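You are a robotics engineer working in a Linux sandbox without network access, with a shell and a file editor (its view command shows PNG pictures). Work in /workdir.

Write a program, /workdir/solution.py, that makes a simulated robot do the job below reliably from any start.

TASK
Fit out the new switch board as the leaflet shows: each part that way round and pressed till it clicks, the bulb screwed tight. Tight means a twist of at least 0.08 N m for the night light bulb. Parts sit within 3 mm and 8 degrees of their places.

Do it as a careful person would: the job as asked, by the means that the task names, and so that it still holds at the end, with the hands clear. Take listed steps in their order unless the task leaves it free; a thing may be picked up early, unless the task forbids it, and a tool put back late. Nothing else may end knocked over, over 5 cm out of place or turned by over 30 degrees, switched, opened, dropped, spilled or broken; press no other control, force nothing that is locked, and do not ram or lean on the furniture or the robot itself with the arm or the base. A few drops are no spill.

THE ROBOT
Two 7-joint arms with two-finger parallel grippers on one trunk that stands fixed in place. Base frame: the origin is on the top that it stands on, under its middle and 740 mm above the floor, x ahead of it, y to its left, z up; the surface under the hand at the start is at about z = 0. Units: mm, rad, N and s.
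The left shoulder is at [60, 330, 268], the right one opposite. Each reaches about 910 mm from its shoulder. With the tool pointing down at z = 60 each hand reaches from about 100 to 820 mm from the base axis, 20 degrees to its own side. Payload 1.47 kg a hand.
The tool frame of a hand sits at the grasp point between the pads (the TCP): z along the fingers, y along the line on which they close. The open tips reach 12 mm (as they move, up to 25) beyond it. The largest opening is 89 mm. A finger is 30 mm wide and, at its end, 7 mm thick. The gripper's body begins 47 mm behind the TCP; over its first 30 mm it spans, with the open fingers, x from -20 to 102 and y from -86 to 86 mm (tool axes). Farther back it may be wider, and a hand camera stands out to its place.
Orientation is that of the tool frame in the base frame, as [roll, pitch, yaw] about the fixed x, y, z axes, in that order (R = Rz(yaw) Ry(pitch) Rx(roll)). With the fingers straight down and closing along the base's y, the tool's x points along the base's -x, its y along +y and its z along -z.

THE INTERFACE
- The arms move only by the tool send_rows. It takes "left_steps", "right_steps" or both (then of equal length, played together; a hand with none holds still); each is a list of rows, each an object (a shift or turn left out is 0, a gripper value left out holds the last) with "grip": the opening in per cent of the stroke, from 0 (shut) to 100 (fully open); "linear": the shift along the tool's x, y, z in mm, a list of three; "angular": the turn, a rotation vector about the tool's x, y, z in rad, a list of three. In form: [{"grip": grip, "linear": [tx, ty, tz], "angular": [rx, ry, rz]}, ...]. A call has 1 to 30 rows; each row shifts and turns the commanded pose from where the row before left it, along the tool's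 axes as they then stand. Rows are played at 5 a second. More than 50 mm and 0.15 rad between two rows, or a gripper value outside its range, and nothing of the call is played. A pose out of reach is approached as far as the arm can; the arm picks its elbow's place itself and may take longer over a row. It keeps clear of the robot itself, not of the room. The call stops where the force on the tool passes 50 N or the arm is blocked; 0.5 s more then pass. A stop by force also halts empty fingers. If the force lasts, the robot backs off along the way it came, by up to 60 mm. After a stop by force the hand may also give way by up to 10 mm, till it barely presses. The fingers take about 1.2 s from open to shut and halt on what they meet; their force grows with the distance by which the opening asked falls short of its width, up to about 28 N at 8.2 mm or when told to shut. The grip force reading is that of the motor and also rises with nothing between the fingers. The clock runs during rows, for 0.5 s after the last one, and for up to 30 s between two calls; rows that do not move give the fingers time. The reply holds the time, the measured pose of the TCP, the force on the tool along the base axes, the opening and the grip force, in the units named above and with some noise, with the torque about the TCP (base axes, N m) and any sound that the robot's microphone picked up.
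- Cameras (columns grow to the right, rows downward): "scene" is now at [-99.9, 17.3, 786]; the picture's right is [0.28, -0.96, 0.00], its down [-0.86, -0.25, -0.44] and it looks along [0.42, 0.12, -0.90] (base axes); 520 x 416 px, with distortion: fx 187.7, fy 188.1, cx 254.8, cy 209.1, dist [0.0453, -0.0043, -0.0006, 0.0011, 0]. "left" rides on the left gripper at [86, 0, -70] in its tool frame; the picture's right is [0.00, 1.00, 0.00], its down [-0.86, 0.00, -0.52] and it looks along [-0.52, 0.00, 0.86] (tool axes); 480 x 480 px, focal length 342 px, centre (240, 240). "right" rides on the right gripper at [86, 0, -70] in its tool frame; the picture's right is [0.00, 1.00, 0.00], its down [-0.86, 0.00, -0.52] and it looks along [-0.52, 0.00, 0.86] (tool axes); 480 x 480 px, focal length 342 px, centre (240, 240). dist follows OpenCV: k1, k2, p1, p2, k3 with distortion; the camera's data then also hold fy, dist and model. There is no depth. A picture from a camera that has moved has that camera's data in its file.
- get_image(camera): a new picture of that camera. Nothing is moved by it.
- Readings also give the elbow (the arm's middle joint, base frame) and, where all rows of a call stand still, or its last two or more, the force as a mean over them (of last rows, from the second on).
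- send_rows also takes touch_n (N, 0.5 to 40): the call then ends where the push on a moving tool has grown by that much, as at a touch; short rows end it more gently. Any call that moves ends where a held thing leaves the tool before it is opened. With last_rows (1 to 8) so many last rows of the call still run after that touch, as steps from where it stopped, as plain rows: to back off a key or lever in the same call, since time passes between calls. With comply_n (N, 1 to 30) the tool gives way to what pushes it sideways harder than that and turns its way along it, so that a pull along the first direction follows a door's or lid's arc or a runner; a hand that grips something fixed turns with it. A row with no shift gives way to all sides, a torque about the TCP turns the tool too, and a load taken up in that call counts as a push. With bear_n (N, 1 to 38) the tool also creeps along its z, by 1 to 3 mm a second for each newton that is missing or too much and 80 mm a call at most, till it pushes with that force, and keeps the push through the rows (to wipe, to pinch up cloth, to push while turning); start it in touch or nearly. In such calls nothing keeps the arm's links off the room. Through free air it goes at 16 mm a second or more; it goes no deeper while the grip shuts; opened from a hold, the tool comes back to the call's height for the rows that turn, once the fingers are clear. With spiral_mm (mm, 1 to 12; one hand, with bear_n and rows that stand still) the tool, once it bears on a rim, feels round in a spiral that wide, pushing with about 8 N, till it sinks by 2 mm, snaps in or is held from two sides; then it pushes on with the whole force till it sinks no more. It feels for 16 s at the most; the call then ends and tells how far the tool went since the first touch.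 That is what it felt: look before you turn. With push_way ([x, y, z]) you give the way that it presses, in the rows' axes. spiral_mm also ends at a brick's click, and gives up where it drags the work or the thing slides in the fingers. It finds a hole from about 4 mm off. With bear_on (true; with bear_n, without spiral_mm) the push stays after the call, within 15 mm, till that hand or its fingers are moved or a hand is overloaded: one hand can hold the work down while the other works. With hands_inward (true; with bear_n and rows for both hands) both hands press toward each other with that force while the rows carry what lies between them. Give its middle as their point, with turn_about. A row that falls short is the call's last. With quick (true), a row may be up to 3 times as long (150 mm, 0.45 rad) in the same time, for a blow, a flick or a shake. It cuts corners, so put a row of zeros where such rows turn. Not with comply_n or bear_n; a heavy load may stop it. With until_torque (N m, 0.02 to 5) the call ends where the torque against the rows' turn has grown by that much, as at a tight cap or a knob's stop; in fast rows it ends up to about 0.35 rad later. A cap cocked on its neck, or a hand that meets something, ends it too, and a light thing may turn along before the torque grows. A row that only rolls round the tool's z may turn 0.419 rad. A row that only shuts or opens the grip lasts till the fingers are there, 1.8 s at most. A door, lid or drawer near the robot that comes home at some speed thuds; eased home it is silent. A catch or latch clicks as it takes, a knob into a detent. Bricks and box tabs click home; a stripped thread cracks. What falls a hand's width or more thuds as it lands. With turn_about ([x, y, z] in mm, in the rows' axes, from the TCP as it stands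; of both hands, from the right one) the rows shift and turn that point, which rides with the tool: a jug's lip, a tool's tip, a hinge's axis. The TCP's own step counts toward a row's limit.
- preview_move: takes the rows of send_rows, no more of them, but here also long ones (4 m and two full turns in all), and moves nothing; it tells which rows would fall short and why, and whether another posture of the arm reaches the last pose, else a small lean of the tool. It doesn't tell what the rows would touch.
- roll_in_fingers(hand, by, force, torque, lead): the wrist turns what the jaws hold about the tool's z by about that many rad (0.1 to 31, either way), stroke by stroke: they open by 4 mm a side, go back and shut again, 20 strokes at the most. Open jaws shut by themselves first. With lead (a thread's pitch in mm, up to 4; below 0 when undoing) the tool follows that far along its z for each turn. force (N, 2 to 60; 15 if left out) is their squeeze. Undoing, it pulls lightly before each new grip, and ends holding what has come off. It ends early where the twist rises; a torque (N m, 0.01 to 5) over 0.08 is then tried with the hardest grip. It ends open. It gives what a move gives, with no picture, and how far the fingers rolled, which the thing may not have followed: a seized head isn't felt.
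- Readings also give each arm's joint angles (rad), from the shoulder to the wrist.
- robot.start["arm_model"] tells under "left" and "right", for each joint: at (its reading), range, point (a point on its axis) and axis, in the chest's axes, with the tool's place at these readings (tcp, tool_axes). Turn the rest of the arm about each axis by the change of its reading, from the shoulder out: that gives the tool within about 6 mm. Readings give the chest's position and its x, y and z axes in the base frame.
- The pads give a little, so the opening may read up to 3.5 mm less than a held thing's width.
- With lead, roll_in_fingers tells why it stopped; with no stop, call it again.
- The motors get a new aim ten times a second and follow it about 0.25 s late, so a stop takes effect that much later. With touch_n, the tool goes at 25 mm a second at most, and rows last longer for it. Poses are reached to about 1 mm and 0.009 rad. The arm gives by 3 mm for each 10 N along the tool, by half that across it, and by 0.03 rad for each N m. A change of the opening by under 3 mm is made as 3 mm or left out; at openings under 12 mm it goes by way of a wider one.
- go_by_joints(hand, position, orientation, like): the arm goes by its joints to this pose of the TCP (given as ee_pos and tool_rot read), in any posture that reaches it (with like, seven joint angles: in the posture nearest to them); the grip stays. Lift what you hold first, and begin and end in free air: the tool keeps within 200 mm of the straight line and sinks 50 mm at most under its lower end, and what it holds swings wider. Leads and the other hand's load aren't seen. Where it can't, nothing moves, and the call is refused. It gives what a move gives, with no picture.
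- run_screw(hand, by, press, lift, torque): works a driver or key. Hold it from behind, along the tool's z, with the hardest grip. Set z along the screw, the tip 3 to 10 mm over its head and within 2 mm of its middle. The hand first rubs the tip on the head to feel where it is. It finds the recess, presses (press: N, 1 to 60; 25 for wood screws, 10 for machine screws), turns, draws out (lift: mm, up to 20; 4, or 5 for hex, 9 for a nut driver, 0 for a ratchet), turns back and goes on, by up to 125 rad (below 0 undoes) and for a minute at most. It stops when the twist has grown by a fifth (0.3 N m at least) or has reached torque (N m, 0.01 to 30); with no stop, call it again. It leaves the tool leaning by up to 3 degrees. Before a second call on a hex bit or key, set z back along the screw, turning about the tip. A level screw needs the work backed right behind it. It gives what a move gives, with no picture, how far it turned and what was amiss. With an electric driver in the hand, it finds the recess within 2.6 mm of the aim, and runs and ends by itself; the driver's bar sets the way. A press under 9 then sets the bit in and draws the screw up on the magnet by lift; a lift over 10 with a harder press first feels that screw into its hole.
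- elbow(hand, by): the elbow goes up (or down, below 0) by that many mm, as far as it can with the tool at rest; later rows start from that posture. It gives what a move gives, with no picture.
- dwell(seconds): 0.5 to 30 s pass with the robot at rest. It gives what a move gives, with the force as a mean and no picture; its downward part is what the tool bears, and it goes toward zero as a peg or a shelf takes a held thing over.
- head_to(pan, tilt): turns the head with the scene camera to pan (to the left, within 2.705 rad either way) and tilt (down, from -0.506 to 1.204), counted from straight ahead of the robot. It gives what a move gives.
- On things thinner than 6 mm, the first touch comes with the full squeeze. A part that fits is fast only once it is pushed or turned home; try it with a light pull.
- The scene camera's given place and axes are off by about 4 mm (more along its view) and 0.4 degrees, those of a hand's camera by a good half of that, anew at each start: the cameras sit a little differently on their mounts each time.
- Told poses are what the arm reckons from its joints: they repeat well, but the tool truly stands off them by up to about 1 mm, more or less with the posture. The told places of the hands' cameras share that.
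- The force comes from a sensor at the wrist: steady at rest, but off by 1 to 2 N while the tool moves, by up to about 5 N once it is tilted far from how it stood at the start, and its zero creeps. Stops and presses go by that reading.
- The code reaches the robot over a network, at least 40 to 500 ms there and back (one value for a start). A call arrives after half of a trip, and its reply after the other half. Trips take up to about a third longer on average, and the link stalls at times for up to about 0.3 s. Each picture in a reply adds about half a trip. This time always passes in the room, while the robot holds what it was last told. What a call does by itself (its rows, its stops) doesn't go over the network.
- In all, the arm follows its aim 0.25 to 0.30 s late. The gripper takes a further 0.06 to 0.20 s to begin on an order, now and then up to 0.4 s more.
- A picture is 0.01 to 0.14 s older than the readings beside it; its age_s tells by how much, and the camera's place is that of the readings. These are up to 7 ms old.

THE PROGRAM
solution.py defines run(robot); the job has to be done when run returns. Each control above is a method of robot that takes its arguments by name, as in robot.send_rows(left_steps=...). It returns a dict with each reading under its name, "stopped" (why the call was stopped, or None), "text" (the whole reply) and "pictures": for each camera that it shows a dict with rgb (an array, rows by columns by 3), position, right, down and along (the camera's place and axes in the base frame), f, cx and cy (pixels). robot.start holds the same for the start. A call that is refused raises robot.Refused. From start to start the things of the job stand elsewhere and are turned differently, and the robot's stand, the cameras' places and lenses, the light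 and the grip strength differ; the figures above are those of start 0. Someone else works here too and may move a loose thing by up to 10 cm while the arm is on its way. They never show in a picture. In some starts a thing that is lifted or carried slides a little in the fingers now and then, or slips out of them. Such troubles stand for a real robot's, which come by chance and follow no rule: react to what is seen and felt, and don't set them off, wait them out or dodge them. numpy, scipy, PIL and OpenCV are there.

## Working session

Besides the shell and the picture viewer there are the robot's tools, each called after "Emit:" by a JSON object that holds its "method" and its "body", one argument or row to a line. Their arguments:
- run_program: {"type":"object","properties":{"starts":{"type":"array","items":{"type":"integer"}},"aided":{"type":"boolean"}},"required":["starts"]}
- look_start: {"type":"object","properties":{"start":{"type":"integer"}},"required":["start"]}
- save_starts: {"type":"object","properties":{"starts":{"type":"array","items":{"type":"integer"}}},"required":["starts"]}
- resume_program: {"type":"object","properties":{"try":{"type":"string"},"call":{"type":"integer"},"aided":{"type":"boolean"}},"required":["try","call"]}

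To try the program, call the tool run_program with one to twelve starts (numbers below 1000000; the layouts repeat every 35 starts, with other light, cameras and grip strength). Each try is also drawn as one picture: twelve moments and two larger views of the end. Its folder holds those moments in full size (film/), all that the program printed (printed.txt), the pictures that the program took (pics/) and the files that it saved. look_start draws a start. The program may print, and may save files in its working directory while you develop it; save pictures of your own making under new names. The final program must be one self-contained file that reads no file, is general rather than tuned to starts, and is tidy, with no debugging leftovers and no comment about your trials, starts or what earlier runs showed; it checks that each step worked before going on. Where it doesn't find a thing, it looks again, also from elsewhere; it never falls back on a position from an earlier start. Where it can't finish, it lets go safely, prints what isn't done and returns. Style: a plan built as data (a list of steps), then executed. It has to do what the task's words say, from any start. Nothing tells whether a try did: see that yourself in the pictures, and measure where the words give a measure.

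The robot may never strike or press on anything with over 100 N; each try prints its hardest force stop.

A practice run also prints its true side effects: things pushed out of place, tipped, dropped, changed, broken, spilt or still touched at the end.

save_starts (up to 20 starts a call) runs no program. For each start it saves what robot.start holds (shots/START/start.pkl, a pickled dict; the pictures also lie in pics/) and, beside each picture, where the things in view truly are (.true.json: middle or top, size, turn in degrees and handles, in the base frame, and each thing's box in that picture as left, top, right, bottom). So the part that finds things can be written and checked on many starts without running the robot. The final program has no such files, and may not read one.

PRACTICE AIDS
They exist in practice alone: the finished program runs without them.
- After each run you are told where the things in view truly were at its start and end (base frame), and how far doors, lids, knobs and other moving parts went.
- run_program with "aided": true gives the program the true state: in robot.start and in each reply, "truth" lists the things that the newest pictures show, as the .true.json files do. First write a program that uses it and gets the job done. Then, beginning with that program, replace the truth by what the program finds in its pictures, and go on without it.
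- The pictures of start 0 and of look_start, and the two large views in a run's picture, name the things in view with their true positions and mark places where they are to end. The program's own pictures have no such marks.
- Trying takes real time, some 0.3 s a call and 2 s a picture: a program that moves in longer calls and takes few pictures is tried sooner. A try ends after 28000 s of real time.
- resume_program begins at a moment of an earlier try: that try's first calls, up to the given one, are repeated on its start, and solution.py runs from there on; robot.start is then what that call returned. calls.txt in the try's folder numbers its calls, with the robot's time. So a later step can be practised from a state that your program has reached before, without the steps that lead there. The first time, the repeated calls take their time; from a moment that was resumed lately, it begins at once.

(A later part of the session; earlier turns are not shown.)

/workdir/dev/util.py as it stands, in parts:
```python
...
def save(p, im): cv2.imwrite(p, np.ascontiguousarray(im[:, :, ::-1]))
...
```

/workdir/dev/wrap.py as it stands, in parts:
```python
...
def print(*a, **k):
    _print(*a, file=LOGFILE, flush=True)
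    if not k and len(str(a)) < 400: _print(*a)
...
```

View /workdir/v/a.png

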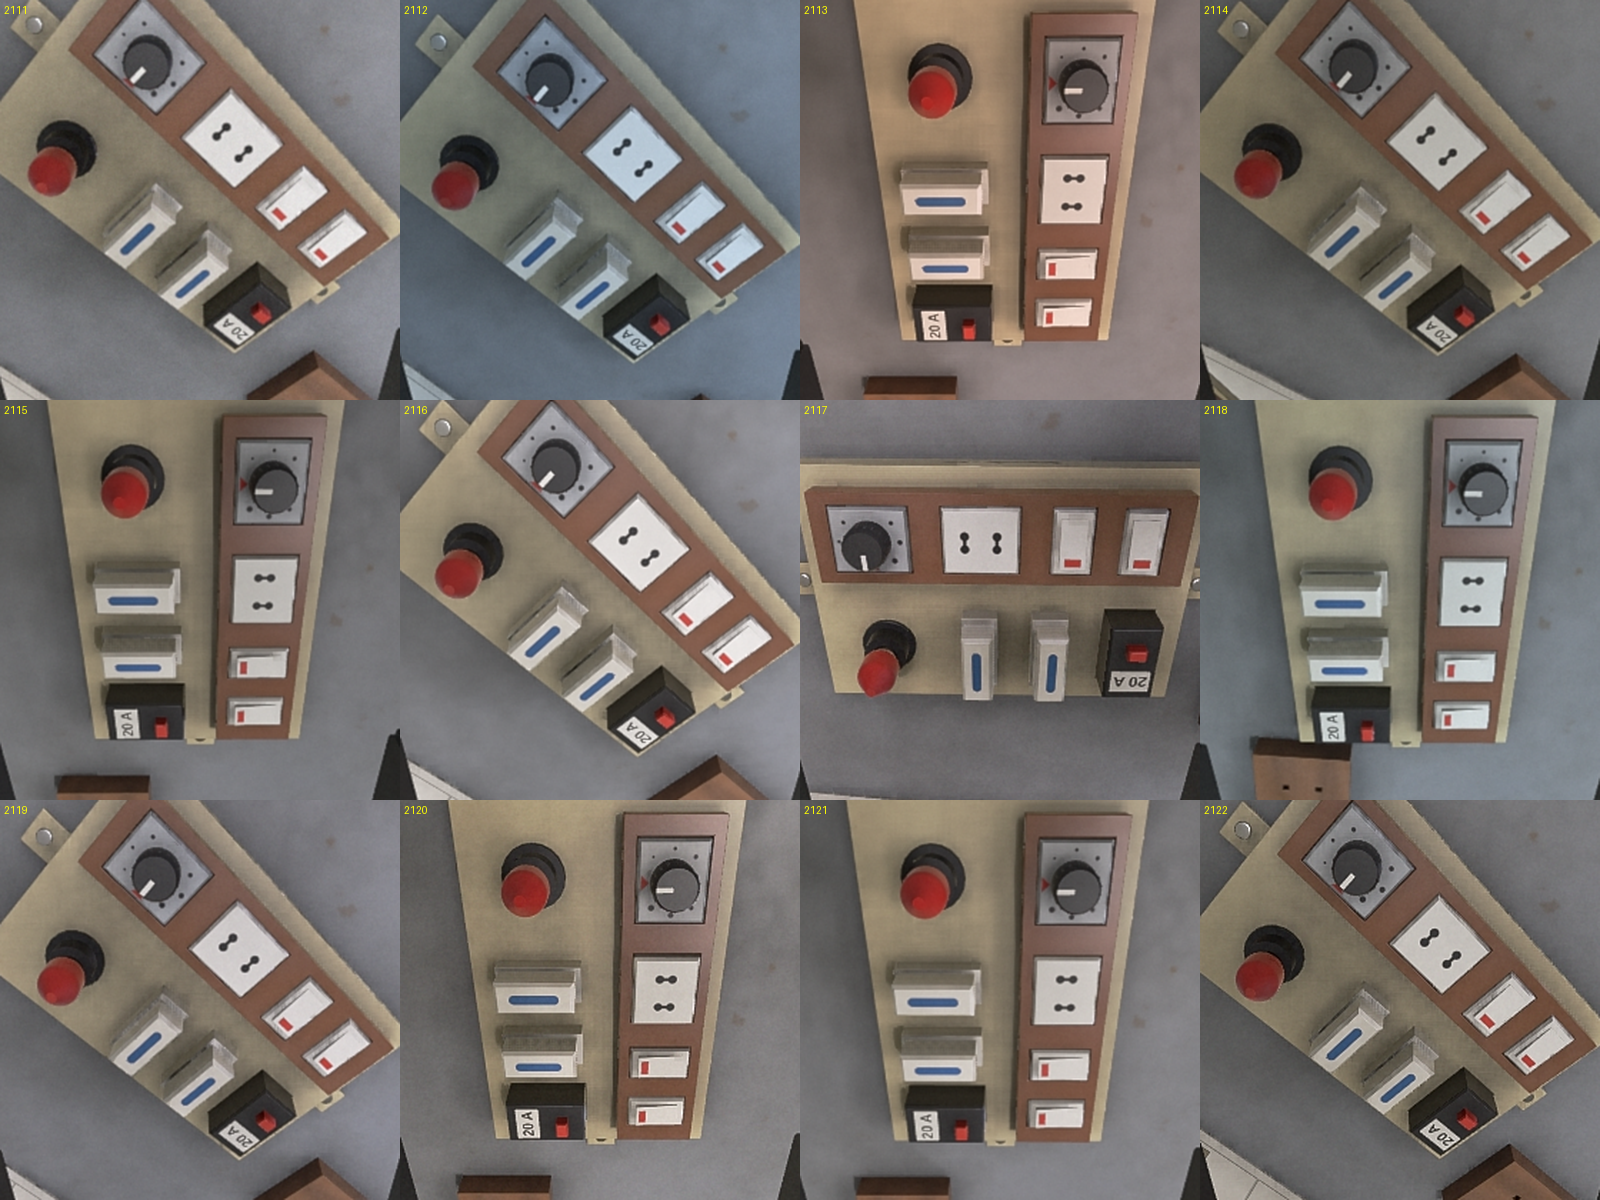

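Emit:
{"method": "run_program", "body": {
  "starts": [2123,2124,2125,2126,2127,2128,2129,2130,2131,2132,2133,2134]
}}

```text
start 2123: the simulator could not run this start; take another

start 2124: the program ran to its end; ended at 650 s after 311 calls; force stops 0; side effects: none; picture: runs/025_start2124/film.png
truly, at the start (base frame, mm): small circuit breaker middle [587.0, 176.0, 17.0], turned -134.0 degrees; fuse carrier middle [515.0, 126.0, 10.0], turned -147.0 degrees; fuse carrier middle [425.0, 28.0, 10.0], turned -144.0 degrees; switch module middle [704.0, 181.0, 12.0], turned 129.0 degrees; switch module middle [738.0, 503.0, 12.0], turned 81.0 degrees; socket module middle [183.0, 269.0, 15.0], turned 83.0 degrees; fan speed module middle [338.0, -22.0, 21.0], turned 30.0 degrees; face frame middle [146.0, -131.0, 8.0], turned -130.0 degrees; fan speed knob middle [197.0, 31.0, 9.0], turned -177.0 degrees; night light bulb middle [450.0, 454.0, 12.0], turned 166.0 degrees; switch board leaflet middle [539.0, -107.0, 133.0], turned -131.0 degrees; parts block middle [622.0, 325.0, 12.0], turned -135.0 degrees
truly, at the end (base frame, mm): small circuit breaker middle [462.0, 228.0, 34.0], turned -135.0 degrees; fuse carrier middle [390.0, 156.0, 41.0], turned -135.0 degrees; fuse carrier middle [423.0, 189.0, 41.0], turned -135.0 degrees; switch module middle [403.0, 283.0, 27.0], turned -134.0 degrees; switch module middle [373.0, 253.0, 28.0], turned -135.0 degrees; socket module middle [334.0, 214.0, 25.0], turned 45.0 degrees; fan speed module middle [288.0, 168.0, 31.0], turned -135.0 degrees; face frame middle [343.0, 223.0, 30.0], turned -135.0 degrees; fan speed knob middle [288.0, 168.0, 49.0], turned -138.0 degrees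; night light bulb middle [344.0, 111.0, 54.0], turned -173.0 degrees; switch board leaflet middle [539.0, -107.0, 133.0], turned -131.0 degrees; parts block middle [622.0, 325.0, 12.0], turned -135.0 degrees
The switch board is fitted out.

start 2125: the program ran to its end; ended at 644 s after 342 calls; force stops 0; side effects: none; picture: runs/025_start2125/film.png
truly, at the start (base frame, mm): small circuit breaker middle [553.0, 188.0, 17.0], turned 171.0 degrees; fuse carrier middle [679.0, 518.0, 10.0], turned 8.0 degrees; fuse carrier middle [508.0, 87.0, 10.0], turned 82.0 degrees; switch module middle [634.0, 465.0, 12.0], turned 4.0 degrees; switch module middle [330.0, 438.0, 12.0], turned 100.0 degrees; socket module middle [128.0, -39.0, 15.0], turned -155.0 degrees; fan speed module middle [117.0, 103.0, 21.0], turned -122.0 degrees; face frame middle [238.0, -115.0, 8.0], turned -126.0 degrees; fan speed knob middle [176.0, 246.0, 9.0], turned 99.0 degrees; night light bulb middle [573.0, 386.0, 12.0], turned -3.0 degrees; switch board leaflet middle [587.0, -29.0, 133.0], turned -135.0 degrees
truly, at the end (base frame, mm): small circuit breaker middle [462.0, 228.0, 34.0], turned -135.0 degrees; fuse carrier middle [390.0, 156.0, 41.0], turned -135.0 degrees; fuse carrier middle [423.0, 189.0, 41.0], turned -135.0 degrees; switch module middle [373.0, 253.0, 28.0], turned -135.0 degrees; switch module middle [403.0, 283.0, 27.0], turned -135.0 degrees; socket module middle [334.0, 214.0, 25.0], turned -135.0 degrees; fan speed module middle [288.0, 168.0, 31.0], turned -135.0 degrees; face frame middle [343.0, 223.0, 30.0], turned -135.0 degrees; fan speed knob middle [288.0, 168.0, 49.0], turned -137.0 degrees; night light bulb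 middle [344.0, 111.0, 54.0], turned -105.0 degrees; switch board leaflet middle [587.0, -29.0, 133.0], turned -135.0 degrees; parts block middle [622.0, 325.0, 12.0], turned -135.0 degrees
The switch board is fitted out.

start 2126: the program ran to its end; ended at 609 s after 308 calls; force stops 0; side effects: none; picture: runs/025_start2126/film.png
truly, at the start (base frame, mm): small circuit breaker middle [680.0, 475.0, 17.0], turned 14.0 degrees; fuse carrier middle [369.0, 384.0, 10.0], turned 119.0 degrees; fuse carrier middle [335.0, 210.0, 27.0], turned -158.0 degrees; switch module middle [433.0, 414.0, 12.0], turned 24.0 degrees; switch module middle [508.0, 479.0, 12.0], turned -47.0 degrees; socket module middle [215.0, 247.0, 15.0], turned -2.0 degrees; fan speed module middle [328.0, -31.0, 21.0], turned -158.0 degrees; face frame middle [189.0, -157.0, 8.0], turned -161.0 degrees; fan speed knob middle [161.0, 145.0, 9.0], turned 150.0 degrees; night light bulb middle [706.0, 355.0, 12.0], turned 17.0 degrees; parts block middle [606.0, 313.0, 12.0], turned -147.0 degrees; switch board leaflet middle [659.0, 34.0, 133.0], turned -147.0 degrees
truly, at the end (base frame, mm): small circuit breaker middle [462.0, 228.0, 34.0], turned -135.0 degrees; fuse carrier middle [390.0, 156.0, 41.0], turned -135.0 degrees; fuse carrier middle [423.0, 189.0, 41.0], turned -135.0 degrees; switch module middle [373.0, 253.0, 27.0], turned -135.0 degrees; switch module middle [403.0, 283.0, 27.0], turned -135.0 degrees; socket module middle [334.0, 214.0, 25.0], turned 45.0 degrees; fan speed module middle [288.0, 168.0, 31.0], turned -135.0 degrees; face frame middle [343.0, 223.0, 30.0], turned -135.0 degrees; fan speed knob middle [288.0, 168.0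, 49.0], turned -135.0 degrees; night light bulb middle [344.0, 111.0, 54.0], turned -37.0 degrees; switch board leaflet middle [659.0, 34.0, 133.0], turned -147.0 degrees; parts block middle [605.0, 312.0, 12.0], turned -147.0 degrees
The switch board is fitted out.

start 2127: the program ran to its end; ended at 668 s after 356 calls; force stops 0; side effects: none; picture: runs/025_start2127/film.png
truly, at the start (base frame, mm): small circuit breaker middle [691.0, 445.0, 17.0], turned 5.0 degrees; fuse carrier middle [709.0, 292.0, 10.0], turned 20.0 degrees; fuse carrier middle [749.0, 327.0, 10.0], turned 27.0 degrees; switch module middle [488.0, 522.0, 12.0], turned -137.0 degrees; switch module middle [550.0, 590.0, 12.0], turned 132.0 degrees; socket module middle [414.0, -15.0, 15.0], turned 140.0 degrees; fan speed module middle [235.0, 312.0, 21.0], turned -89.0 degrees; face frame middle [224.0, -102.0, 8.0], turned -98.0 degrees; fan speed knob middle [145.0, 42.0, 9.0], turned -9.0 degrees; night light bulb middle [521.0, 400.0, 12.0], turned 132.0 degrees; switch board leaflet middle [616.0, -39.0, 133.0], turned -137.0 degrees; parts block middle [557.0, 355.0, 12.0], turned -131.0 degrees
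truly, at the end (base frame, mm): small circuit breaker middle [462.0, 228.0, 34.0], turned -135.0 degrees; fuse carrier middle [390.0, 156.0, 41.0], turned -135.0 degrees; fuse carrier middle [423.0, 189.0, 41.0], turned 45.0 degrees; switch module middle [403.0, 283.0, 27.0], turned -135.0 degrees; switch module middle [373.0, 253.0, 28.0], turned -135.0 degrees; socket module middle [334.0, 214.0, 25.0], turned -135.0 degrees; fan speed module middle [288.0, 168.0, 31.0], turned -135.0 degrees; face frame middle [343.0, 223.0, 30.0], turned -135.0 degrees; fan speed knob middle [288.0, 168.0, 49.0], turned -134.0 degrees; night light bulb middle [344.0, 111.0, 54.0], turned -29.0 degrees; switch board leaflet middle [616.0, -39.0, 133.0], turned -137.0 degrees; parts block middle [557.0, 355.0, 12.0], turned -131.0 degrees
The switch board is fitted out.

start 2128: the program ran to its end; ended at 764 s after 382 calls; force stops 0; side effects: none; picture: runs/025_start2128/film.png
truly, at the start (base frame, mm): small circuit breaker middle [497.0, 383.0, 17.0], turned -57.0 degrees; fuse carrier middle [348.0, 316.0, 10.0], turned 160.0 degrees; fuse carrier middle [441.0, 324.0, 16.0], turned 32.0 degrees; switch module middle [400.0, 33.0, 12.0], turned 176.0 degrees; switch module middle [607.0, 455.0, 12.0], turned -121.0 degrees; socket module middle [103.0, 140.0, 15.0], turned -10.0 degrees; fan speed module middle [300.0, -5.0, 21.0], turned 121.0 degrees; face frame middle [123.0, -125.0, 8.0], turned -72.0 degrees; fan speed knob middle [267.0, 304.0, 9.0], turned -34.0 degrees; night light bulb middle [549.0, 207.0, 12.0], turned 13.0 degrees; switch board leaflet middle [595.0, -30.0, 133.0], turned -138.0 degrees; parts block middle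 [636.0, 271.0, 12.0], turned -122.0 degrees
truly, at the end (base frame, mm): small circuit breaker middle [462.0, 228.0, 34.0], turned -135.0 degrees; fuse carrier middle [390.0, 156.0, 41.0], turned -135.0 degrees; fuse carrier middle [423.0, 189.0, 41.0], turned -135.0 degrees; switch module middle [403.0, 283.0, 27.0], turned -135.0 degrees; switch module middle [373.0, 253.0, 27.0], turned -135.0 degrees; socket module middle [335.0, 214.0, 26.0], turned 45.0 degrees; fan speed module middle [288.0, 168.0, 31.0], turned -135.0 degrees; face frame middle [343.0, 223.0, 30.0], turned -135.0 degrees; fan speed knob middle [288.0, 168.0, 49.0], turned -135.0 degrees; night light bulb middle [344.0, 111.0, 54.0], turned -153.0 degrees; switch board leaflet middle [595.0, -30.0, 133.0], turned -138.0 degrees; parts block middle [636.0, 271.0, 12.0], turned -122.0 degrees
fit the circuit breaker: the circuit breaker is not where it was
fit the circuit breaker: the circuit breaker has slipped out of the fingers
The switch board is fitted out.

start 2129: the program ran to its end; ended at 707 s after 340 calls; force stops 0; side effects: none; picture: runs/025_start2129/film.png
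truly, at the start (base frame, mm): small circuit breaker middle [736.0, 405.0, 17.0], turned -161.0 degrees; fuse carrier middle [504.0, 136.0, 10.0], turned 101.0 degrees; fuse carrier middle [485.0, 484.0, 10.0], turned -101.0 degrees; switch module middle [428.0, 49.0, 12.0], turned 111.0 degrees; switch module middle [321.0, 335.0, 12.0], turned 163.0 degrees; socket module middle [268.0, 14.0, 15.0], turned 150.0 degrees; fan speed module middle [370.0, -15.0, 21.0], turned -52.0 degrees; face frame middle [111.0, -138.0, 8.0], turned 180.0 degrees; fan speed knob middle [152.0, 87.0, 9.0], turned 100.0 degrees; night light bulb middle [643.0, 240.0, 12.0], turned -19.0 degrees; switch board leaflet middle [525.0, -88.0, 133.0], turned -134.0 degrees
truly, at the end (base frame, mm): small circuit breaker middle [462.0, 228.0, 34.0], turned -135.0 degrees; fuse carrier middle [423.0, 189.0, 41.0], turned -135.0 degrees; fuse carrier middle [390.0, 156.0, 41.0], turned -135.0 degrees; switch module middle [403.0, 283.0, 27.0], turned -135.0 degrees; switch module middle [373.0, 253.0, 28.0], turned -135.0 degrees; socket module middle [334.0, 214.0, 25.0], turned -135.0 degrees; fan speed module middle [288.0, 168.0, 31.0], turned -135.0 degrees; face frame middle [343.0, 223.0, 30.0], turned -135.0 degrees; fan speed knob middle [288.0, 168.0, 49.0], turned -135.0 degrees; night light bulb middle [344.0, 111.0, 54.0], turned 29.0 degrees; switch board leaflet middle [525.0, -88.0, 133.0], turned -134.0 degrees; parts block middle [622.0, 325.0, 12.0], turned -135.0 degrees
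The switch board is fitted out.

start 2130: the program ran to its end; ended at 842 s after 426 calls; force stops 0; side effects: none; picture: runs/025_start2130/film.png
truly, at the start (base frame, mm): small circuit breaker middle [215.0, -265.0, 17.0], turned 27.0 degrees; fuse carrier middle [163.0, 160.0, 10.0], turned 114.0 degrees; fuse carrier middle [342.0, -92.0, 27.0], turned -84.0 degrees; switch module middle [308.0, -358.0, 12.0], turned -102.0 degrees; switch module middle [52.0, -97.0, 12.0], turned -80.0 degrees; socket module middle [602.0, -276.0, 15.0], turned 65.0 degrees; fan speed module middle [529.0, -115.0, 21.0], turned 136.0 degrees; face frame middle [621.0, -454.0, 8.0], turned -102.0 degrees; fan speed knob middle [602.0, -179.0, 9.0], turned -64.0 degrees; night light bulb middle [34.0, 79.0, 12.0], turned -162.0 degrees; switch board leaflet middle [632.0, 7.0, 133.0], turned -49.0 degrees; parts block middle [240.0, 57.0, 12.0], turned -45.0 degrees
truly, at the end (base frame, mm): small circuit breaker middle [337.0, -104.0, 34.0], turned -45.0 degrees; fuse carrier middle [410.0, -176.0, 41.0], turned -45.0 degrees; fuse carrier middle [377.0, -143.0, 41.0], turned 135.0 degrees; switch module middle [283.0, -163.0, 28.0], turned -45.0 degrees; switch module middle [313.0, -192.0, 27.0], turned -44.0 degrees; socket module middle [351.0, -231.0, 25.0], turned -45.0 degrees; fan speed module middle [398.0, -278.0, 31.0], turned -45.0 degrees; face frame middle [343.0, -223.0, 30.0], turned -45.0 degrees; fan speed knob middle [398.0, -278.0, 49.0], turned -46.0 degrees; night light bulb middle [455.0, -221.0, 54.0], turned -51.0 degrees; parts block middle [240.0, 57.0, 12.0], turned -45.0 degrees; switch board leaflet middle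 [632.0, 7.0, 133.0], turned -49.0 degrees
fit the right fuse carrier: the fingers did not close squarely on the fuse carrier
The switch board is fitted out.

start 2131: the program ran to its end; ended at 787 s after 374 calls; force stops 0; side effects: none; picture: runs/025_start2131/film.png
truly, at the start (base frame, mm): small circuit breaker middle [423.0, 407.0, 17.0], turned 78.0 degrees; fuse carrier middle [459.0, 519.0, 10.0], turned -25.0 degrees; fuse carrier middle [378.0, 127.0, 16.0], turned -64.0 degrees; switch module middle [522.0, 236.0, 12.0], turned -58.0 degrees; switch module middle [613.0, 254.0, 12.0], turned -171.0 degrees; socket module middle [112.0, 52.0, 15.0], turned -71.0 degrees; fan speed module middle [98.0, -45.0, 21.0], turned -152.0 degrees; face frame middle [293.0, -35.0, 8.0], turned -147.0 degrees; fan speed knob middle [150.0, 189.0, 9.0], turned -175.0 degrees; night light bulb middle [659.0, 516.0, 12.0], turned -98.0 degrees; parts block middle [587.0, 361.0, 12.0], turned -135.0 degrees; switch board leaflet middle [626.0, 51.0, 133.0], turned -134.0 degrees
truly, at the end (base frame, mm): small circuit breaker middle [426.0, 264.0, 34.0], turned -135.0 degrees; fuse carrier middle [355.0, 191.0, 41.0], turned -135.0 degrees; fuse carrier middle [388.0, 224.0, 41.0], turned -135.0 degrees; switch module middle [338.0, 288.0, 27.0], turned -135.0 degrees; switch module middle [367.0, 318.0, 28.0], turned -135.0 degrees; socket module middle [299.0, 249.0, 27.0], turned -135.0 degrees; fan speed module middle [252.0, 203.0, 31.0], turned -135.0 degrees; face frame middle [308.0, 258.0, 30.0], turned -135.0 degrees; fan speed knob middle [252.0, 203.0, 49.0], turned -135.0 degrees; night light bulb middle [309.0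, 146.0, 54.0], turned -106.0 degrees; parts block middle [587.0, 361.0, 12.0], turned -135.0 degrees; switch board leaflet middle [626.0, 51.0, 133.0], turned -134.0 degrees
The switch board is fitted out.

start 2132: the program ran to its end; ended at 726 s after 332 calls; force stops 0; side effects: none; picture: runs/025_start2132/film.png
truly, at the start (base frame, mm): small circuit breaker middle [597.0, 447.0, 17.0], turned -159.0 degrees; fuse carrier middle [328.0, 351.0, 10.0], turned 158.0 degrees; fuse carrier middle [663.0, 274.0, 10.0], turned -47.0 degrees; switch module middle [484.0, 329.0, 12.0], turned 17.0 degrees; switch module middle [710.0, 486.0, 12.0], turned 104.0 degrees; socket module middle [267.0, -167.0, 15.0], turned -109.0 degrees; fan speed module middle [108.0, 148.0, 21.0], turned 64.0 degrees; face frame middle [126.0, -91.0, 8.0], turned -156.0 degrees; night light bulb middle [464.0, 391.0, 12.0], turned 43.0 degrees; switch board leaflet middle [606.0, 20.0, 133.0], turned -136.0 degrees; parts block middle [622.0, 325.0, 12.0], turned -135.0 degrees
truly, at the end (base frame, mm): small circuit breaker middle [462.0, 228.0, 34.0], turned -135.0 degrees; fuse carrier middle [390.0, 156.0, 41.0], turned -135.0 degrees; fuse carrier middle [423.0, 189.0, 41.0], turned -135.0 degrees; switch module middle [373.0, 253.0, 27.0], turned -135.0 degrees; switch module middle [403.0, 283.0, 28.0], turned -135.0 degrees; socket module middle [334.0, 214.0, 25.0], turned -135.0 degrees; fan speed module middle [288.0, 168.0, 31.0], turned -135.0 degrees; face frame middle [343.0, 223.0, 30.0], turned -135.0 degrees; fan speed knob middle [288.0, 168.0, 49.0], turned -136.0 degrees; night light bulb middle [344.0, 111.0, 54.0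], turned -122.0 degrees; switch board leaflet middle [606.0, 20.0, 133.0], turned -136.0 degrees; parts block middle [622.0, 325.0, 12.0], turned -135.0 degrees
The switch board is fitted out.

start 2133: the program ran to its end; ended at 588 s after 280 calls; force stops 0; side effects: none; picture: runs/025_start2133/film.png
truly, at the start (base frame, mm): small circuit breaker middle [209.0, -74.0, 17.0], turned 131.0 degrees; fuse carrier middle [99.0, 146.0, 10.0], turned -130.0 degrees; fuse carrier middle [336.0, 80.0, 10.0], turned -93.0 degrees; switch module middle [121.0, -201.0, 12.0], turned 40.0 degrees; switch module middle [13.0, -119.0, 12.0], turned -168.0 degrees; socket module middle [188.0, -258.0, 15.0], turned -47.0 degrees; fan speed module middle [281.0, -271.0, 21.0], turned -86.0 degrees; face frame middle [643.0, -301.0, 8.0], turned -42.0 degrees; fan speed knob middle [506.0, -334.0, 9.0], turned -144.0 degrees; night light bulb middle [323.0, -118.0, 38.0], turned 170.0 degrees; switch board leaflet middle [629.0, -11.0, 133.0], turned -53.0 degrees; parts block middle [240.0, 57.0, 12.0], turned -45.0 degrees
truly, at the end (base frame, mm): small circuit breaker middle [464.0, -526.0, 24.0], turned 0.0 degrees; fuse carrier middle [99.0, 146.0, 10.0], turned -130.0 degrees; fuse carrier middle [336.0, 80.0, 10.0], turned -93.0 degrees; switch module middle [121.0, -201.0, 12.0], turned 40.0 degrees; switch module middle [13.0, -119.0, 12.0], turned -168.0 degrees; socket module middle [188.0, -258.0, 15.0], turned -47.0 degrees; fan speed module middle [281.0, -271.0, 21.0], turned -86.0 degrees; face frame middle [643.0, -301.0, 8.0], turned -42.0 degrees; fan speed knob middle [506.0, -334.0, 9.0], turned -144.0 degrees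; night light bulb middle [341.0, -107.0, 22.0], turned 134.0 degrees
fit the circuit breaker: the circuit breaker met something over its seat
fit the circuit breaker: the circuit breaker met something over its seat
fit the circuit breaker: the circuit breaker met something over its seat
fit the circuit breaker: the circuit breaker met something over its seat
fit the circuit breaker: the circuit breaker met something over its seat
fit the circuit breaker: the circuit breaker met something over its seat
fit the circuit breaker: the circuit breaker has slipped out of the fingers
Not done: fit the circuit breaker; fit the left fuse carrier; fit the right fuse carrier; fit the left switch module; fit the right switch module; fit the socket module; fit the fan speed module; fit the face frame; fit the fan speed knob; screw in the night light bulb; check the board

start 2134: the program ran to its end; ended at 707 s after 337 calls; force stops 0; side effects: none; picture: runs/025_start2134/film.png
truly, at the start (base frame, mm): small circuit breaker middle [758.0, 176.0, 17.0], turned -110.0 degrees; fuse carrier middle [379.0, 374.0, 10.0], turned -127.0 degrees; fuse carrier middle [675.0, 279.0, 10.0], turned 86.0 degrees; switch module middle [533.0, 388.0, 12.0], turned 111.0 degrees; switch module middle [461.0, 476.0, 12.0], turned -162.0 degrees; socket module middle [527.0, 126.0, 15.0], turned -172.0 degrees; fan speed module middle [359.0, -9.0, 21.0], turned -164.0 degrees; face frame middle [156.0, -107.0, 8.0], turned -178.0 degrees; fan speed knob middle [210.0, 86.0, 9.0], turned 149.0 degrees; night light bulb middle [497.0, 281.0, 12.0], turned 2.0 degrees; switch board leaflet middle [575.0, -72.0, 133.0], turned -135.0 degrees; parts block middle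 [622.0, 325.0, 12.0], turned -135.0 degrees
truly, at the end (base frame, mm): small circuit breaker middle [462.0, 228.0, 34.0], turned -135.0 degrees; fuse carrier middle [390.0, 156.0, 41.0], turned -135.0 degrees; fuse carrier middle [423.0, 189.0, 41.0], turned 45.0 degrees; switch module middle [373.0, 253.0, 28.0], turned -135.0 degrees; switch module middle [403.0, 283.0, 27.0], turned -135.0 degrees; socket module middle [334.0, 214.0, 25.0], turned -135.0 degrees; fan speed module middle [288.0, 168.0, 31.0], turned -135.0 degrees; face frame middle [343.0, 223.0, 30.0], turned -135.0 degrees; fan speed knob middle [288.0, 168.0, 49.0], turned -135.0 degrees; night light bulb middle [344.0, 111.0, 54.0], turned -135.0 degrees; switch board leaflet middle [575.0, -72.0, 133.0], turned -135.0 degrees; parts block middle [622.0, 325.0, 12.0], turned -135.0 degrees
The switch board is fitted out.
```

```bash
cd /workdir && cat > dev/sheet.py <<'EOF'
import sys, glob
from PIL import Image, ImageDraw
run, start = sys.argv[1].split('.')
ps = sorted(glob.glob('/workdir/runs/%03d_start%s/pics/*.png' % (int(run), start)), key=lambda s: int(s.split('/')[-1].split('_')[0]))
print(len(ps))
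a, n = int(sys.argv[2]), int(sys.argv[3]) if len(sys.argv) > 3 else 12
ps = ps[a:a + n]
out = Image.new('RGB', (4 * 400, (len(ps) + 3) // 4 * 400))
for k, p in enumerate(ps):
    im = Image.open(p).convert('RGB').resize((400, 400), Image.LANCZOS)
    ImageDraw.Draw(im).text((4, 4), '%d %s' % (a + k, p.split('/')[-1]), fill=(255, 255, 0))
    out.paste(im, (k % 4 * 400, k // 4 * 400))
out.save('/workdir/v/a.png')
EOF
python3 dev/sheet.py 25.2133 8 12
```

```text
77
```

View /workdir/v/a.png

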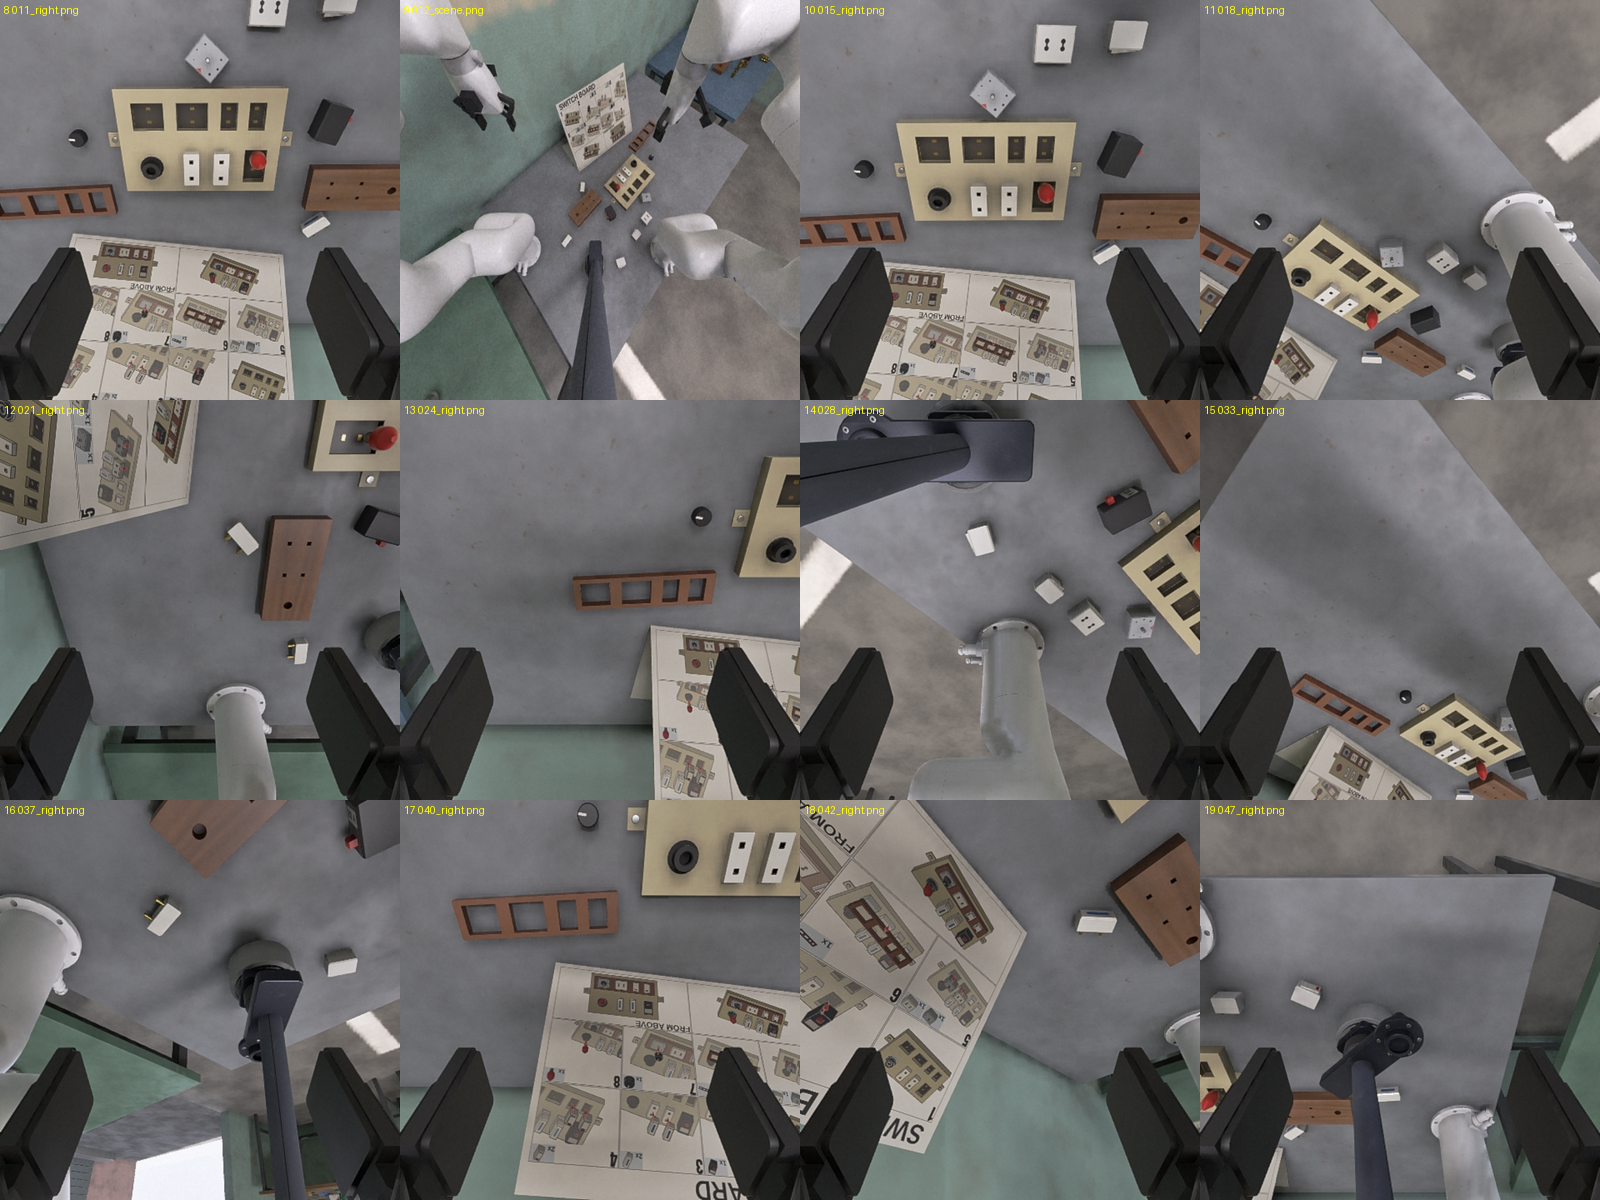

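```bash
cd /workdir && sed -n 130,184p src/b_shapes.py && sed -n 232,351p src/b_shapes.py && cat src/e_room.py
```

```text
class Outline:
    """Points of edges that always show, and their directions; it stands in for a Shape without colours."""

    def __init__(self, edge, way):
        self.edge, self.way = np.array(edge), np.array(way)
        self.middle = self.edge.mean(0)

    def edges_seen(self, _eye):
        return np.arange(len(self.edge)), np.ones(len(self.edge))


UPRIGHT = np.eye(4)
ON_SIDE = turn(-Y * np.pi / 2)
ON_OTHER_SIDE = turn(Y * np.pi / 2)
ON_END = turn(X * np.pi / 2)
ON_OTHER_END = turn(-X * np.pi / 2)
UPSIDE_DOWN = turn(Y * np.pi)


@dataclass(eq=False)
class Kind:
    """A sort of thing. Its axes are those of the board once it is fitted."""
    name: str
    shape: Shape
    rests: tuple = (UPRIGHT,)       # the ways in which it usually lies
    odd_rests: tuple = ()           # other ways in which it can lie
    repeats: int = 1                # it looks the same so many times in a turn about z; 0: round
    body: tuple = ()                # where it may be gripped: width, length, lowest and highest z
    stub: tuple = ()                # the same for a thinner place that will do at a pinch
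    is_round: bool = False
    floors: tuple = ()              # the heights at which other things can rest on it
    count: int = 1                  # how many there are
    entry: float = 12.0             # how deep it goes into its seat
    push: float = 30.0              # how hard it may be pushed while it is gripped
    press: tuple = ()               # for a press with the finger tips: where, their line, their opening


def socket_marks():
    return [("spot", ring(2.8, 30, x, y, 8)) for x in (-9.5, 9.5) for y in (-4, 4)]


def dial_marks():
    dots = zip((40, 0, -40, -140, 180, 140), (0.8, 1.0, 1.2, 1.4, 1.6, 1.8))
    pointer = np.array([[-3.8, 17.6, 30], [0, 13.5, 30], [3.8, 17.6, 30]])
    return [("red", pointer)] + [("spot", ring(radius, 30, *18 * heading(np.radians(angle))[:2], 6))
                                 for angle, radius in dots]


def on_rocker(points):
    return points + np.outer(32.7 + 0.1 * points[:, 1], Z)


def on_leaflet(points):
    return carry(shift(0, -97, 4) @ turn(X * np.radians(60)), points)
     ("any", lathe([(3, 30), (3, 40), (2.2, 41)], corners=12))],
    dial_marks()),
    odd_rests=(ON_SIDE, ON_OTHER_SIDE, ON_END, ON_OTHER_END), body=(46, 40, 0, 30), press=((0, 0, 30), Y, 16))
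FRAME = Kind("face frame", Shape(
    [("brown", slab(226, 56, 0, 15))],
    [("any", oblong(width + 1.2, 41.2, 15, x)) for x, width in MODULE_WIDTHS.items()], pitch=5.0),
    odd_rests=(ON_END, ON_OTHER_END), body=(226, 56, 0, 15), entry=18.0, press=((-21, 0, 15), X, 0))
KNOB = Kind("fan speed knob", Shape(
    [("black", lathe([(12.8, 0), (12.8, 14.5), (11, 17)]))], [("white", oblong(2.6, 9, 17, 0, 6.6))]),
    odd_rests=(ON_SIDE, UPSIDE_DOWN), body=(25, 25, 0, 17), is_round=True, entry=10.0, push=16.0,
    press=((0, 0, 17), Y, 0))
POINTER = Outline(*zip(*[((x, y, 17.2), Y) for x in (-1.3, 1.3) for y in np.linspace(2.8, 10.4, 12)]))
BULB = Kind("night light bulb", Shape(
    [("red", lathe([(7, 15.7), (12, 26), (11.5, 42), (3, 56)], corners=16)),
     ("any", lathe([(4, 0), (6, 2), (6, 15.7)], corners=12))]),
    rests=(turn(-Y * 1.605), UPRIGHT), repeats=0, body=(24, 24, 25, 43), stub=(12, 12, 1, 11),
    is_round=True, entry=5.0, push=4.0)
PARTS = (BREAKER, FUSE, SWITCH, SOCKET, FAN, FRAME, KNOB, BULB)


@dataclass(eq=False)
class Thing:
    kind: Kind
    pose: np.ndarray
    zoom: float = 0.0               # pixels to the mm of the best look at it
    match: float = 0.0              # how well it matched then, up to 1
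    seat: np.ndarray = None         # its pose on the board, once it has been set in

    @property
    def middle(self):
        return carry(self.pose, self.kind.shape.middle)

    @property
    def bottom(self):
        return carry(self.pose, self.kind.shape.corners)[:, 2].min()

    def hides(self, points, eye, grow=1.0):
        back = inverse(self.pose)
        return self.kind.shape.hides(carry(back, points), carry(back, eye), grow)


def usual_rests(kind):
    return kind.rests


def all_rests(kind):
    return kind.rests + kind.odd_rests


def leaning_rests(kind):
    """The ways in which a thing may lean on another."""
    angles = np.radians((-12, -6, 6, 12) if kind is FRAME else np.arange(0, 360, 22.5))
    return [rest @ turn(axis * angle) for rest, axis in ((UPRIGHT, X), (UPRIGHT, Y), (ON_SIDE, Z)) for angle in angles]


def lies_flat(thing):
    """Whether a thing lies on the bench in one of the ways in which it can lie by itself."""
    return thing.bottom < 3 and any(thing.pose[2, :3] @ rest[2, :3] > 0.999 for rest in all_rests(thing.kind))


def lying(kind, rest, place, yaw):
    """The pose of a thing that lies on the bench in the given way, with its middle over a place."""
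    T = turn(Z * yaw) @ rest
    middle = carry(T, kind.shape.middle)
    return shift(place[0] - middle[0], place[1] - middle[1], -carry(T, kind.shape.corners)[:, 2].min()) @ T


# ---------------------------------------------------------------------------- the gripper's shape

STROKE = 88.8
PAD_WIDTH, PAD_LENGTH, PAD_THICKNESS = 31.0, 40.0, 6.4
CAMERA = axes(-X, (-0.5172, 0, 0.8559), (85.7, 0, -69.75))      # where it is meant to sit on the tool


def tip_reach(opening):
    """How far the finger tips reach beyond the TCP; the fingers swing on 55 mm links."""
    return math.sqrt(55 ** 2 - (opening / 2 - 9) ** 2) - 29.8


def fingers(opening):
    """The fingers as the hand's own camera sees them."""
    tip, solids = tip_reach(opening), []
    for side in (-1, 1):
        inner = side * opening / 2
        solids += [slab(PAD_WIDTH, PAD_THICKNESS, tip - PAD_LENGTH, tip, 0, inner + side * PAD_THICKNESS / 2),
                   slab(17, 7, tip - PAD_LENGTH, tip - 8, 0, inner + side * 9.5),
                   np.vstack([oblong(30, 16, tip - PAD_LENGTH, 0, inner + side * 10),
                              oblong(30, 38, tip - 72, 0, inner * 0.6 + side * 32)])]
    return Kind("fingers", Shape([("any", points) for points in solids], pitch=40.0))


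def finger_outline(opening):
    """The edges of the fingers that stand out against the background."""
    lines = np.array([[(15.45, 2.2, -1.17), (15.45, 5.6, -1.17)], [(16.95, 6.46, -2), (17.0, 6.46, -14)],
                      [(10.95, 0, -1.0), (-10.05, 0, -1.08)], [(-14.22, 0, -4.1), (-14.12, 0, -30.1)],
                      [(10.5, 12.21, -13), (10.56, 12.21, -30)]]) + (0, opening / 2, tip_reach(opening) - 0.5)
    sampled = [along(*line * (1, side, 1), 1.0) for side in (-1, 1) for line in lines]
    return Outline(*zip(*[(point, way) for points, way, _ in sampled for point in points]))


def hand_balls(opening):
    """Balls (x, y, z, radius) that fill the hand, in the tool's frame; the pads come first."""
    tip, half, r = tip_reach(opening), opening / 2, PAD_THICKNESS / 2
    balls = []
    for side in (-1, 1):
        balls += [(x, side * (half + r), tip - back, r)
                  for x in np.linspace(r - PAD_WIDTH / 2, PAD_WIDTH / 2 - r, 7)
                  for back in np.linspace(r, PAD_LENGTH - r, 8) if abs(x) > 12 or back < 9]
    for side in (-1, 1):
        balls += [(x, side * (half + 9), tip - back, 4.3) for x in (-4.5, 4.5) for back in range(13, 41, 6)]
        balls += [(x, side * (half + 11), tip - 47, 7) for x in (-8, 0, 8)]
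        balls += [(0, side * (half + out), tip - back, 11) for out, back in ((24, 60), (36, 72))]
    balls += [(x, y, -60, 14) for x in (-10, 10) for y in range(-40, 41, 16)]
    balls += [(0, y, z, radius) for y in (-25, 0, 25) for z, radius in ((-82, 30), (-108, 34), (-135, 38))]
    balls += [(-48, y, z, 11) for y in (-7, 7) for z in (-92, -109)]
    balls += [(x, y, z, 9) for y in (-6, 6) for x, z in ((85, -81), (94, -75), (100, -85), (90, -90))]
    balls += [(70, 0, -100, 9), (52, 0, -112, 9), (0, 0, -170, 45), (0, 0, -215, 42), (0, 0, -255, 42)]
    return np.array(balls, float)


# ---------------------------------------------------------------------------- the room

def pole(radius, a, b):
    return np.vstack([ring(radius, z, x, y, 12) for x, y, z in (a, b)])


def fixture(name, solids, pose=UPRIGHT):
    return Thing(Kind(name, Shape([("any", points) for points in solids], pitch=300.0)), pose)


MAST = fixture("mast", [pole(53, (0, 0, 0), (0, 0, 82)), slab(224, 74, 78, 112, -20),
                        pole(22, (0, 0, 100), (-155, 0, 710))])
HEAD = fixture("head", [pole(22, (-155, 0, 710), (-155, 0, 880)), pole(80, (-120, 0, 740), (-120, 0, 900))])
FEET = [fixture("arm's foot", [pole(66, (60, y, 0), (60, y, 25)), slab(60, 70, 0, 70, -8, y)])
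        for y in (330, -330)]
NO_WAY_ROUND = fixture("space behind the mast", [np.vstack([pole(20, (0, 0, 100), (-155, 0, 710)),
                                                            pole(20, (-900, 0, 0), (-900, 0, 900))])])
FIXTURES = [MAST, HEAD, *FEET, NO_WAY_ROUND]
BENCH_LOW, BENCH_HIGH = np.array([(-660, -372), (660, 464)])    # the bench's top, in the board's frame
WALL = fixture("wall", [slab(4000, 200, 0, 1500, 0, BENCH_HIGH[1] + 100)])
FAR = 60.0          # clearances beyond this are all alike


def ball_gaps(balls, others):
    """For each ball, the gap to the nearest of the others."""
    a, b = balls[..., :3], others[..., :3]
    square = np.sum(a * a, -1)[..., None] + np.sum(b * b, -1)[..., None, :] - 2 * a @ b.swapaxes(-1, -2)
    return (np.sqrt(np.maximum(square, 0)) - others[..., None, :, 3]).min(-1) - balls[..., 3]


def carry_balls(poses, balls):
    centres = balls[:, :3] @ poses[..., :3, :3].swapaxes(-1, -2) + poses[..., None, :3, 3]
    return np.concatenate([centres, np.broadcast_to(balls[:, 3:], centres[..., :1].shape)], -1)


class Room:
    """What is known of the bench and of the things on it."""

    def __init__(self):
        self.fixtures = list(FIXTURES)
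        self.board = None
        self.things = []
        self.unknown = 300.0        # things not yet seen may be so high
        self.lost_at = None         # where a part that is sought was last known to be
        self.mirages = []           # where a part seemed to be, but was not

    def set_board(self, pose):
        """Put the board at a pose, with the parts that are set in it and the wall behind it."""
        if self.board is None:
            self.board = Thing(BOARD, pose)
            self.things.append(self.board)
        self.board.pose = pose
        self.fixtures = [*FIXTURES, Thing(WALL.kind, pose)]
        for thing in self.things:
            if thing.seat is not None:
                thing.pose = pose @ thing.seat

    def forget(self, thing):
        self.things = self.others(thing)

    def lose(self, thing):
        self.forget(thing)
        self.lost_at = thing.middle * (1, 1, 0)

    def missing(self, but=()):
        """The kinds of which fewer are known than there are, if these things do not count."""
        known = [thing.kind for thing in self.others(*but)]
        return [kind for kind in (*PARTS, BLOCK) if known.count(kind) < kind.count]

    def credible(self, thing):
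        """Whether a thing matches well enough, for the place where it was seen, to be worth a closer look."""
        expected = self.lost_at is not None and math.dist(thing.middle, self.lost_at) < 120
        mirages = sum(math.dist(thing.middle[:2], place[:2]) < 30 for place in self.mirages)
        return thing.match > 0.5 - 0.15 * expected + 0.15 * min(mirages, 2)

    def others(self, *things):
        return [thing for thing in self.things if thing not in things]

    def loose(self, kinds=PARTS):
        return [thing for thing in self.things if thing.kind in kinds and thing.seat is None]

    def seated(self):
        return [thing for thing in self.things if thing.seat is not None]

    def spots(self):
        """Places spread over the bench."""
        grid = np.mgrid[BENCH_LOW[0]:BENCH_HIGH[0]:40, BENCH_LOW[1]:BENCH_HIGH[1]:40, 15:16]
        return carry(self.board.pose, grid.reshape(3, -1).T)

    def space(self, points, but=()):
        """How far the points are from the nearest thing."""
        return np.min([thing.kind.shape.distance(carry(inverse(thing.pose), points))
                       for thing in self.fixtures + self.others(*but)], 0)

    def floors(self, place):
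        """The heights at which a thing with its middle over this place can rest."""
        for thing in self.things:
            if thing.kind.floors and (abs(carry(inverse(thing.pose), place)) < thing.kind.shape.highs[0])[:2].all():
                return thing.kind.floors
        return (0,)

    def has_room_for(self, thing):
        """Whether a thing could be where it is without being sunk in another."""
        return (thing.bottom > min(self.floors(thing.middle)) - 5
                and self.space(carry(thing.pose, thing.kind.shape.corners), self.things).min() > -8
                and self.space(thing.middle[None], self.loose([BOARD, BLOCK]))[0] > 3)

    def inset(self, points):
        """How far the points lie within the bench's rim."""
        if self.board is None:
            return 520 - np.linalg.norm(points[..., :2] - (330, 0), axis=-1)
        local = carry(inverse(self.board.pose), points)[..., :2]
        return np.minimum(local - BENCH_LOW, BENCH_HIGH - local).min(-1)

    def gaps(self, balls, but=()):
        """For each ball, the gap to the bench or to the nearest thing on it."""
        flat = balls.reshape(-1, 4)
        gaps = np.minimum(flat[:, 2] - flat[:, 3], FAR)
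        for thing in self.fixtures + self.others(*but):
            shape, local = thing.kind.shape, carry(inverse(thing.pose), flat[:, :3])
            near = np.flatnonzero((abs(local - shape.middle) - shape.half).max(1) - flat[:, 3] < gaps)
            if len(near):
                gaps[near] = np.minimum(gaps[near], shape.distance(local[near]) - flat[near, 3])
        return gaps.reshape(balls.shape[:-1])

    def judge_colours(self, view, last_bench_colour=None):
        """Sort the view's colours against that of the bare bench, which is returned."""
        view.free &= ~view.cover([MAST, *FEET], 2)
        bare = view.free & (self.inset(view.ground_map(0)) > 0) & ~view.cover(self.things + view.screens, 3)
        if bare.sum() < 5000 and last_bench_colour is not None:
            colour = last_bench_colour
        else:
            colour = np.median(view.log[bare if bare.sum() > 1000 else view.free], 0)
        view.sort_colours(bare, colour)
        return colour
```

```bash
cd /workdir && cat dev/rp.py && python3 dev/sheet.py 25.2133 20 12
```

```text
from lib import *
from PIL import Image
KINDS={k.name:k for k in PARTS+(BOARD,BLOCK,LEAFLET)}
class Fake:
    class Refused(Exception): pass
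    def __init__(self,st): self.start=st
class Run:
    def __init__(self,n):
        n=str(n).split('.'); self.dir=glob.glob(f'/workdir/runs/{int(n[0]):03d}_'+('start'+n[1] if len(n)>1 else '*'))[0]; self.s=int(self.dir.split('start')[1].split('_')[0])
        self.log=pickle.load(open(self.dir+'/log.pkl','rb'))
        self.files=sorted([f for f in glob.glob(self.dir+'/pics/*.png') if '/000_' not in f],key=lambda f:int(os.path.basename(f).split('_')[0]))
        self.st=pickle.load(open(self.dir+'/start.pkl','rb')) if os.path.exists(self.dir+'/start.pkl') else start(self.s%35)
    def state(self,k):
        e=self.log[k-1]; f=Fitter(Fake(self.st)); f.link.reading=e['reading']; room=f.room; room.unknown=e['unknown']
        room.things=[Thing(KINDS[n],p,z,m,s) for n,p,z,m,s in e['things']]
        if room.things: room.board=room.things[0]; room.fixtures.append(Thing(WALL.kind,room.board.pose))
        for h in f.hands:
            d=e['hands'][h.side]; h.mounts=list(d['mounts']); h.bench_colour=d['bench']; h.hold=d['hold']; h.parking=d['parking']; h.load=None if d['load'] is None else room.things[d['load']]; h.aim=h.pose
        f.hand=next((h for h in f.hands if h.side==e['camera']),f.hand)
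        pic=dict(e['picture'],rgb=np.array(Image.open(self.files[k-1]).convert('RGB')))
        f.link.picture=lambda c:pic
        f.truth=e['truth']
        return f,(f.scene_view() if e['camera']=='scene' else f.hand.look())
def brief(t):
    if t is None: return 'None'
    R = t.pose
    return '%s@%s up%s yaw%.0f m%.2f z%.1f' % (t.kind.name.replace(' ', '_'), t.middle.round(1), R[2, :3].round(2).tolist(), math.degrees(math.atan2(R[1, 1], R[0, 1])), t.match, t.zoom)
if __name__=='__main__':
    # rp.py run[:pic,pic..] ... [-o overlay]
    ims=[]
    for a in sys.argv[1:]:
        if a[0]=='-': continue
        n,ks=a.split(':'); r=Run(n)
        for k in map(int,ks.split(',')):
            f,v=r.state(k); ims.append(overlay(v,f.room.things if '-o' in sys.argv else [],1.25,label=f'{n}:{k}'))
    cols=3 if len(ims)>4 else 2
    while len(ims)%cols: ims.append(ims[0]*0)
    ims=[cv2.resize(i,(600,600)) for i in ims]
    Image.fromarray(np.vstack([np.hstack(ims[i:i+cols]) for i in range(0,len(ims),cols)])).save('/workdir/v/a.png')
77
```

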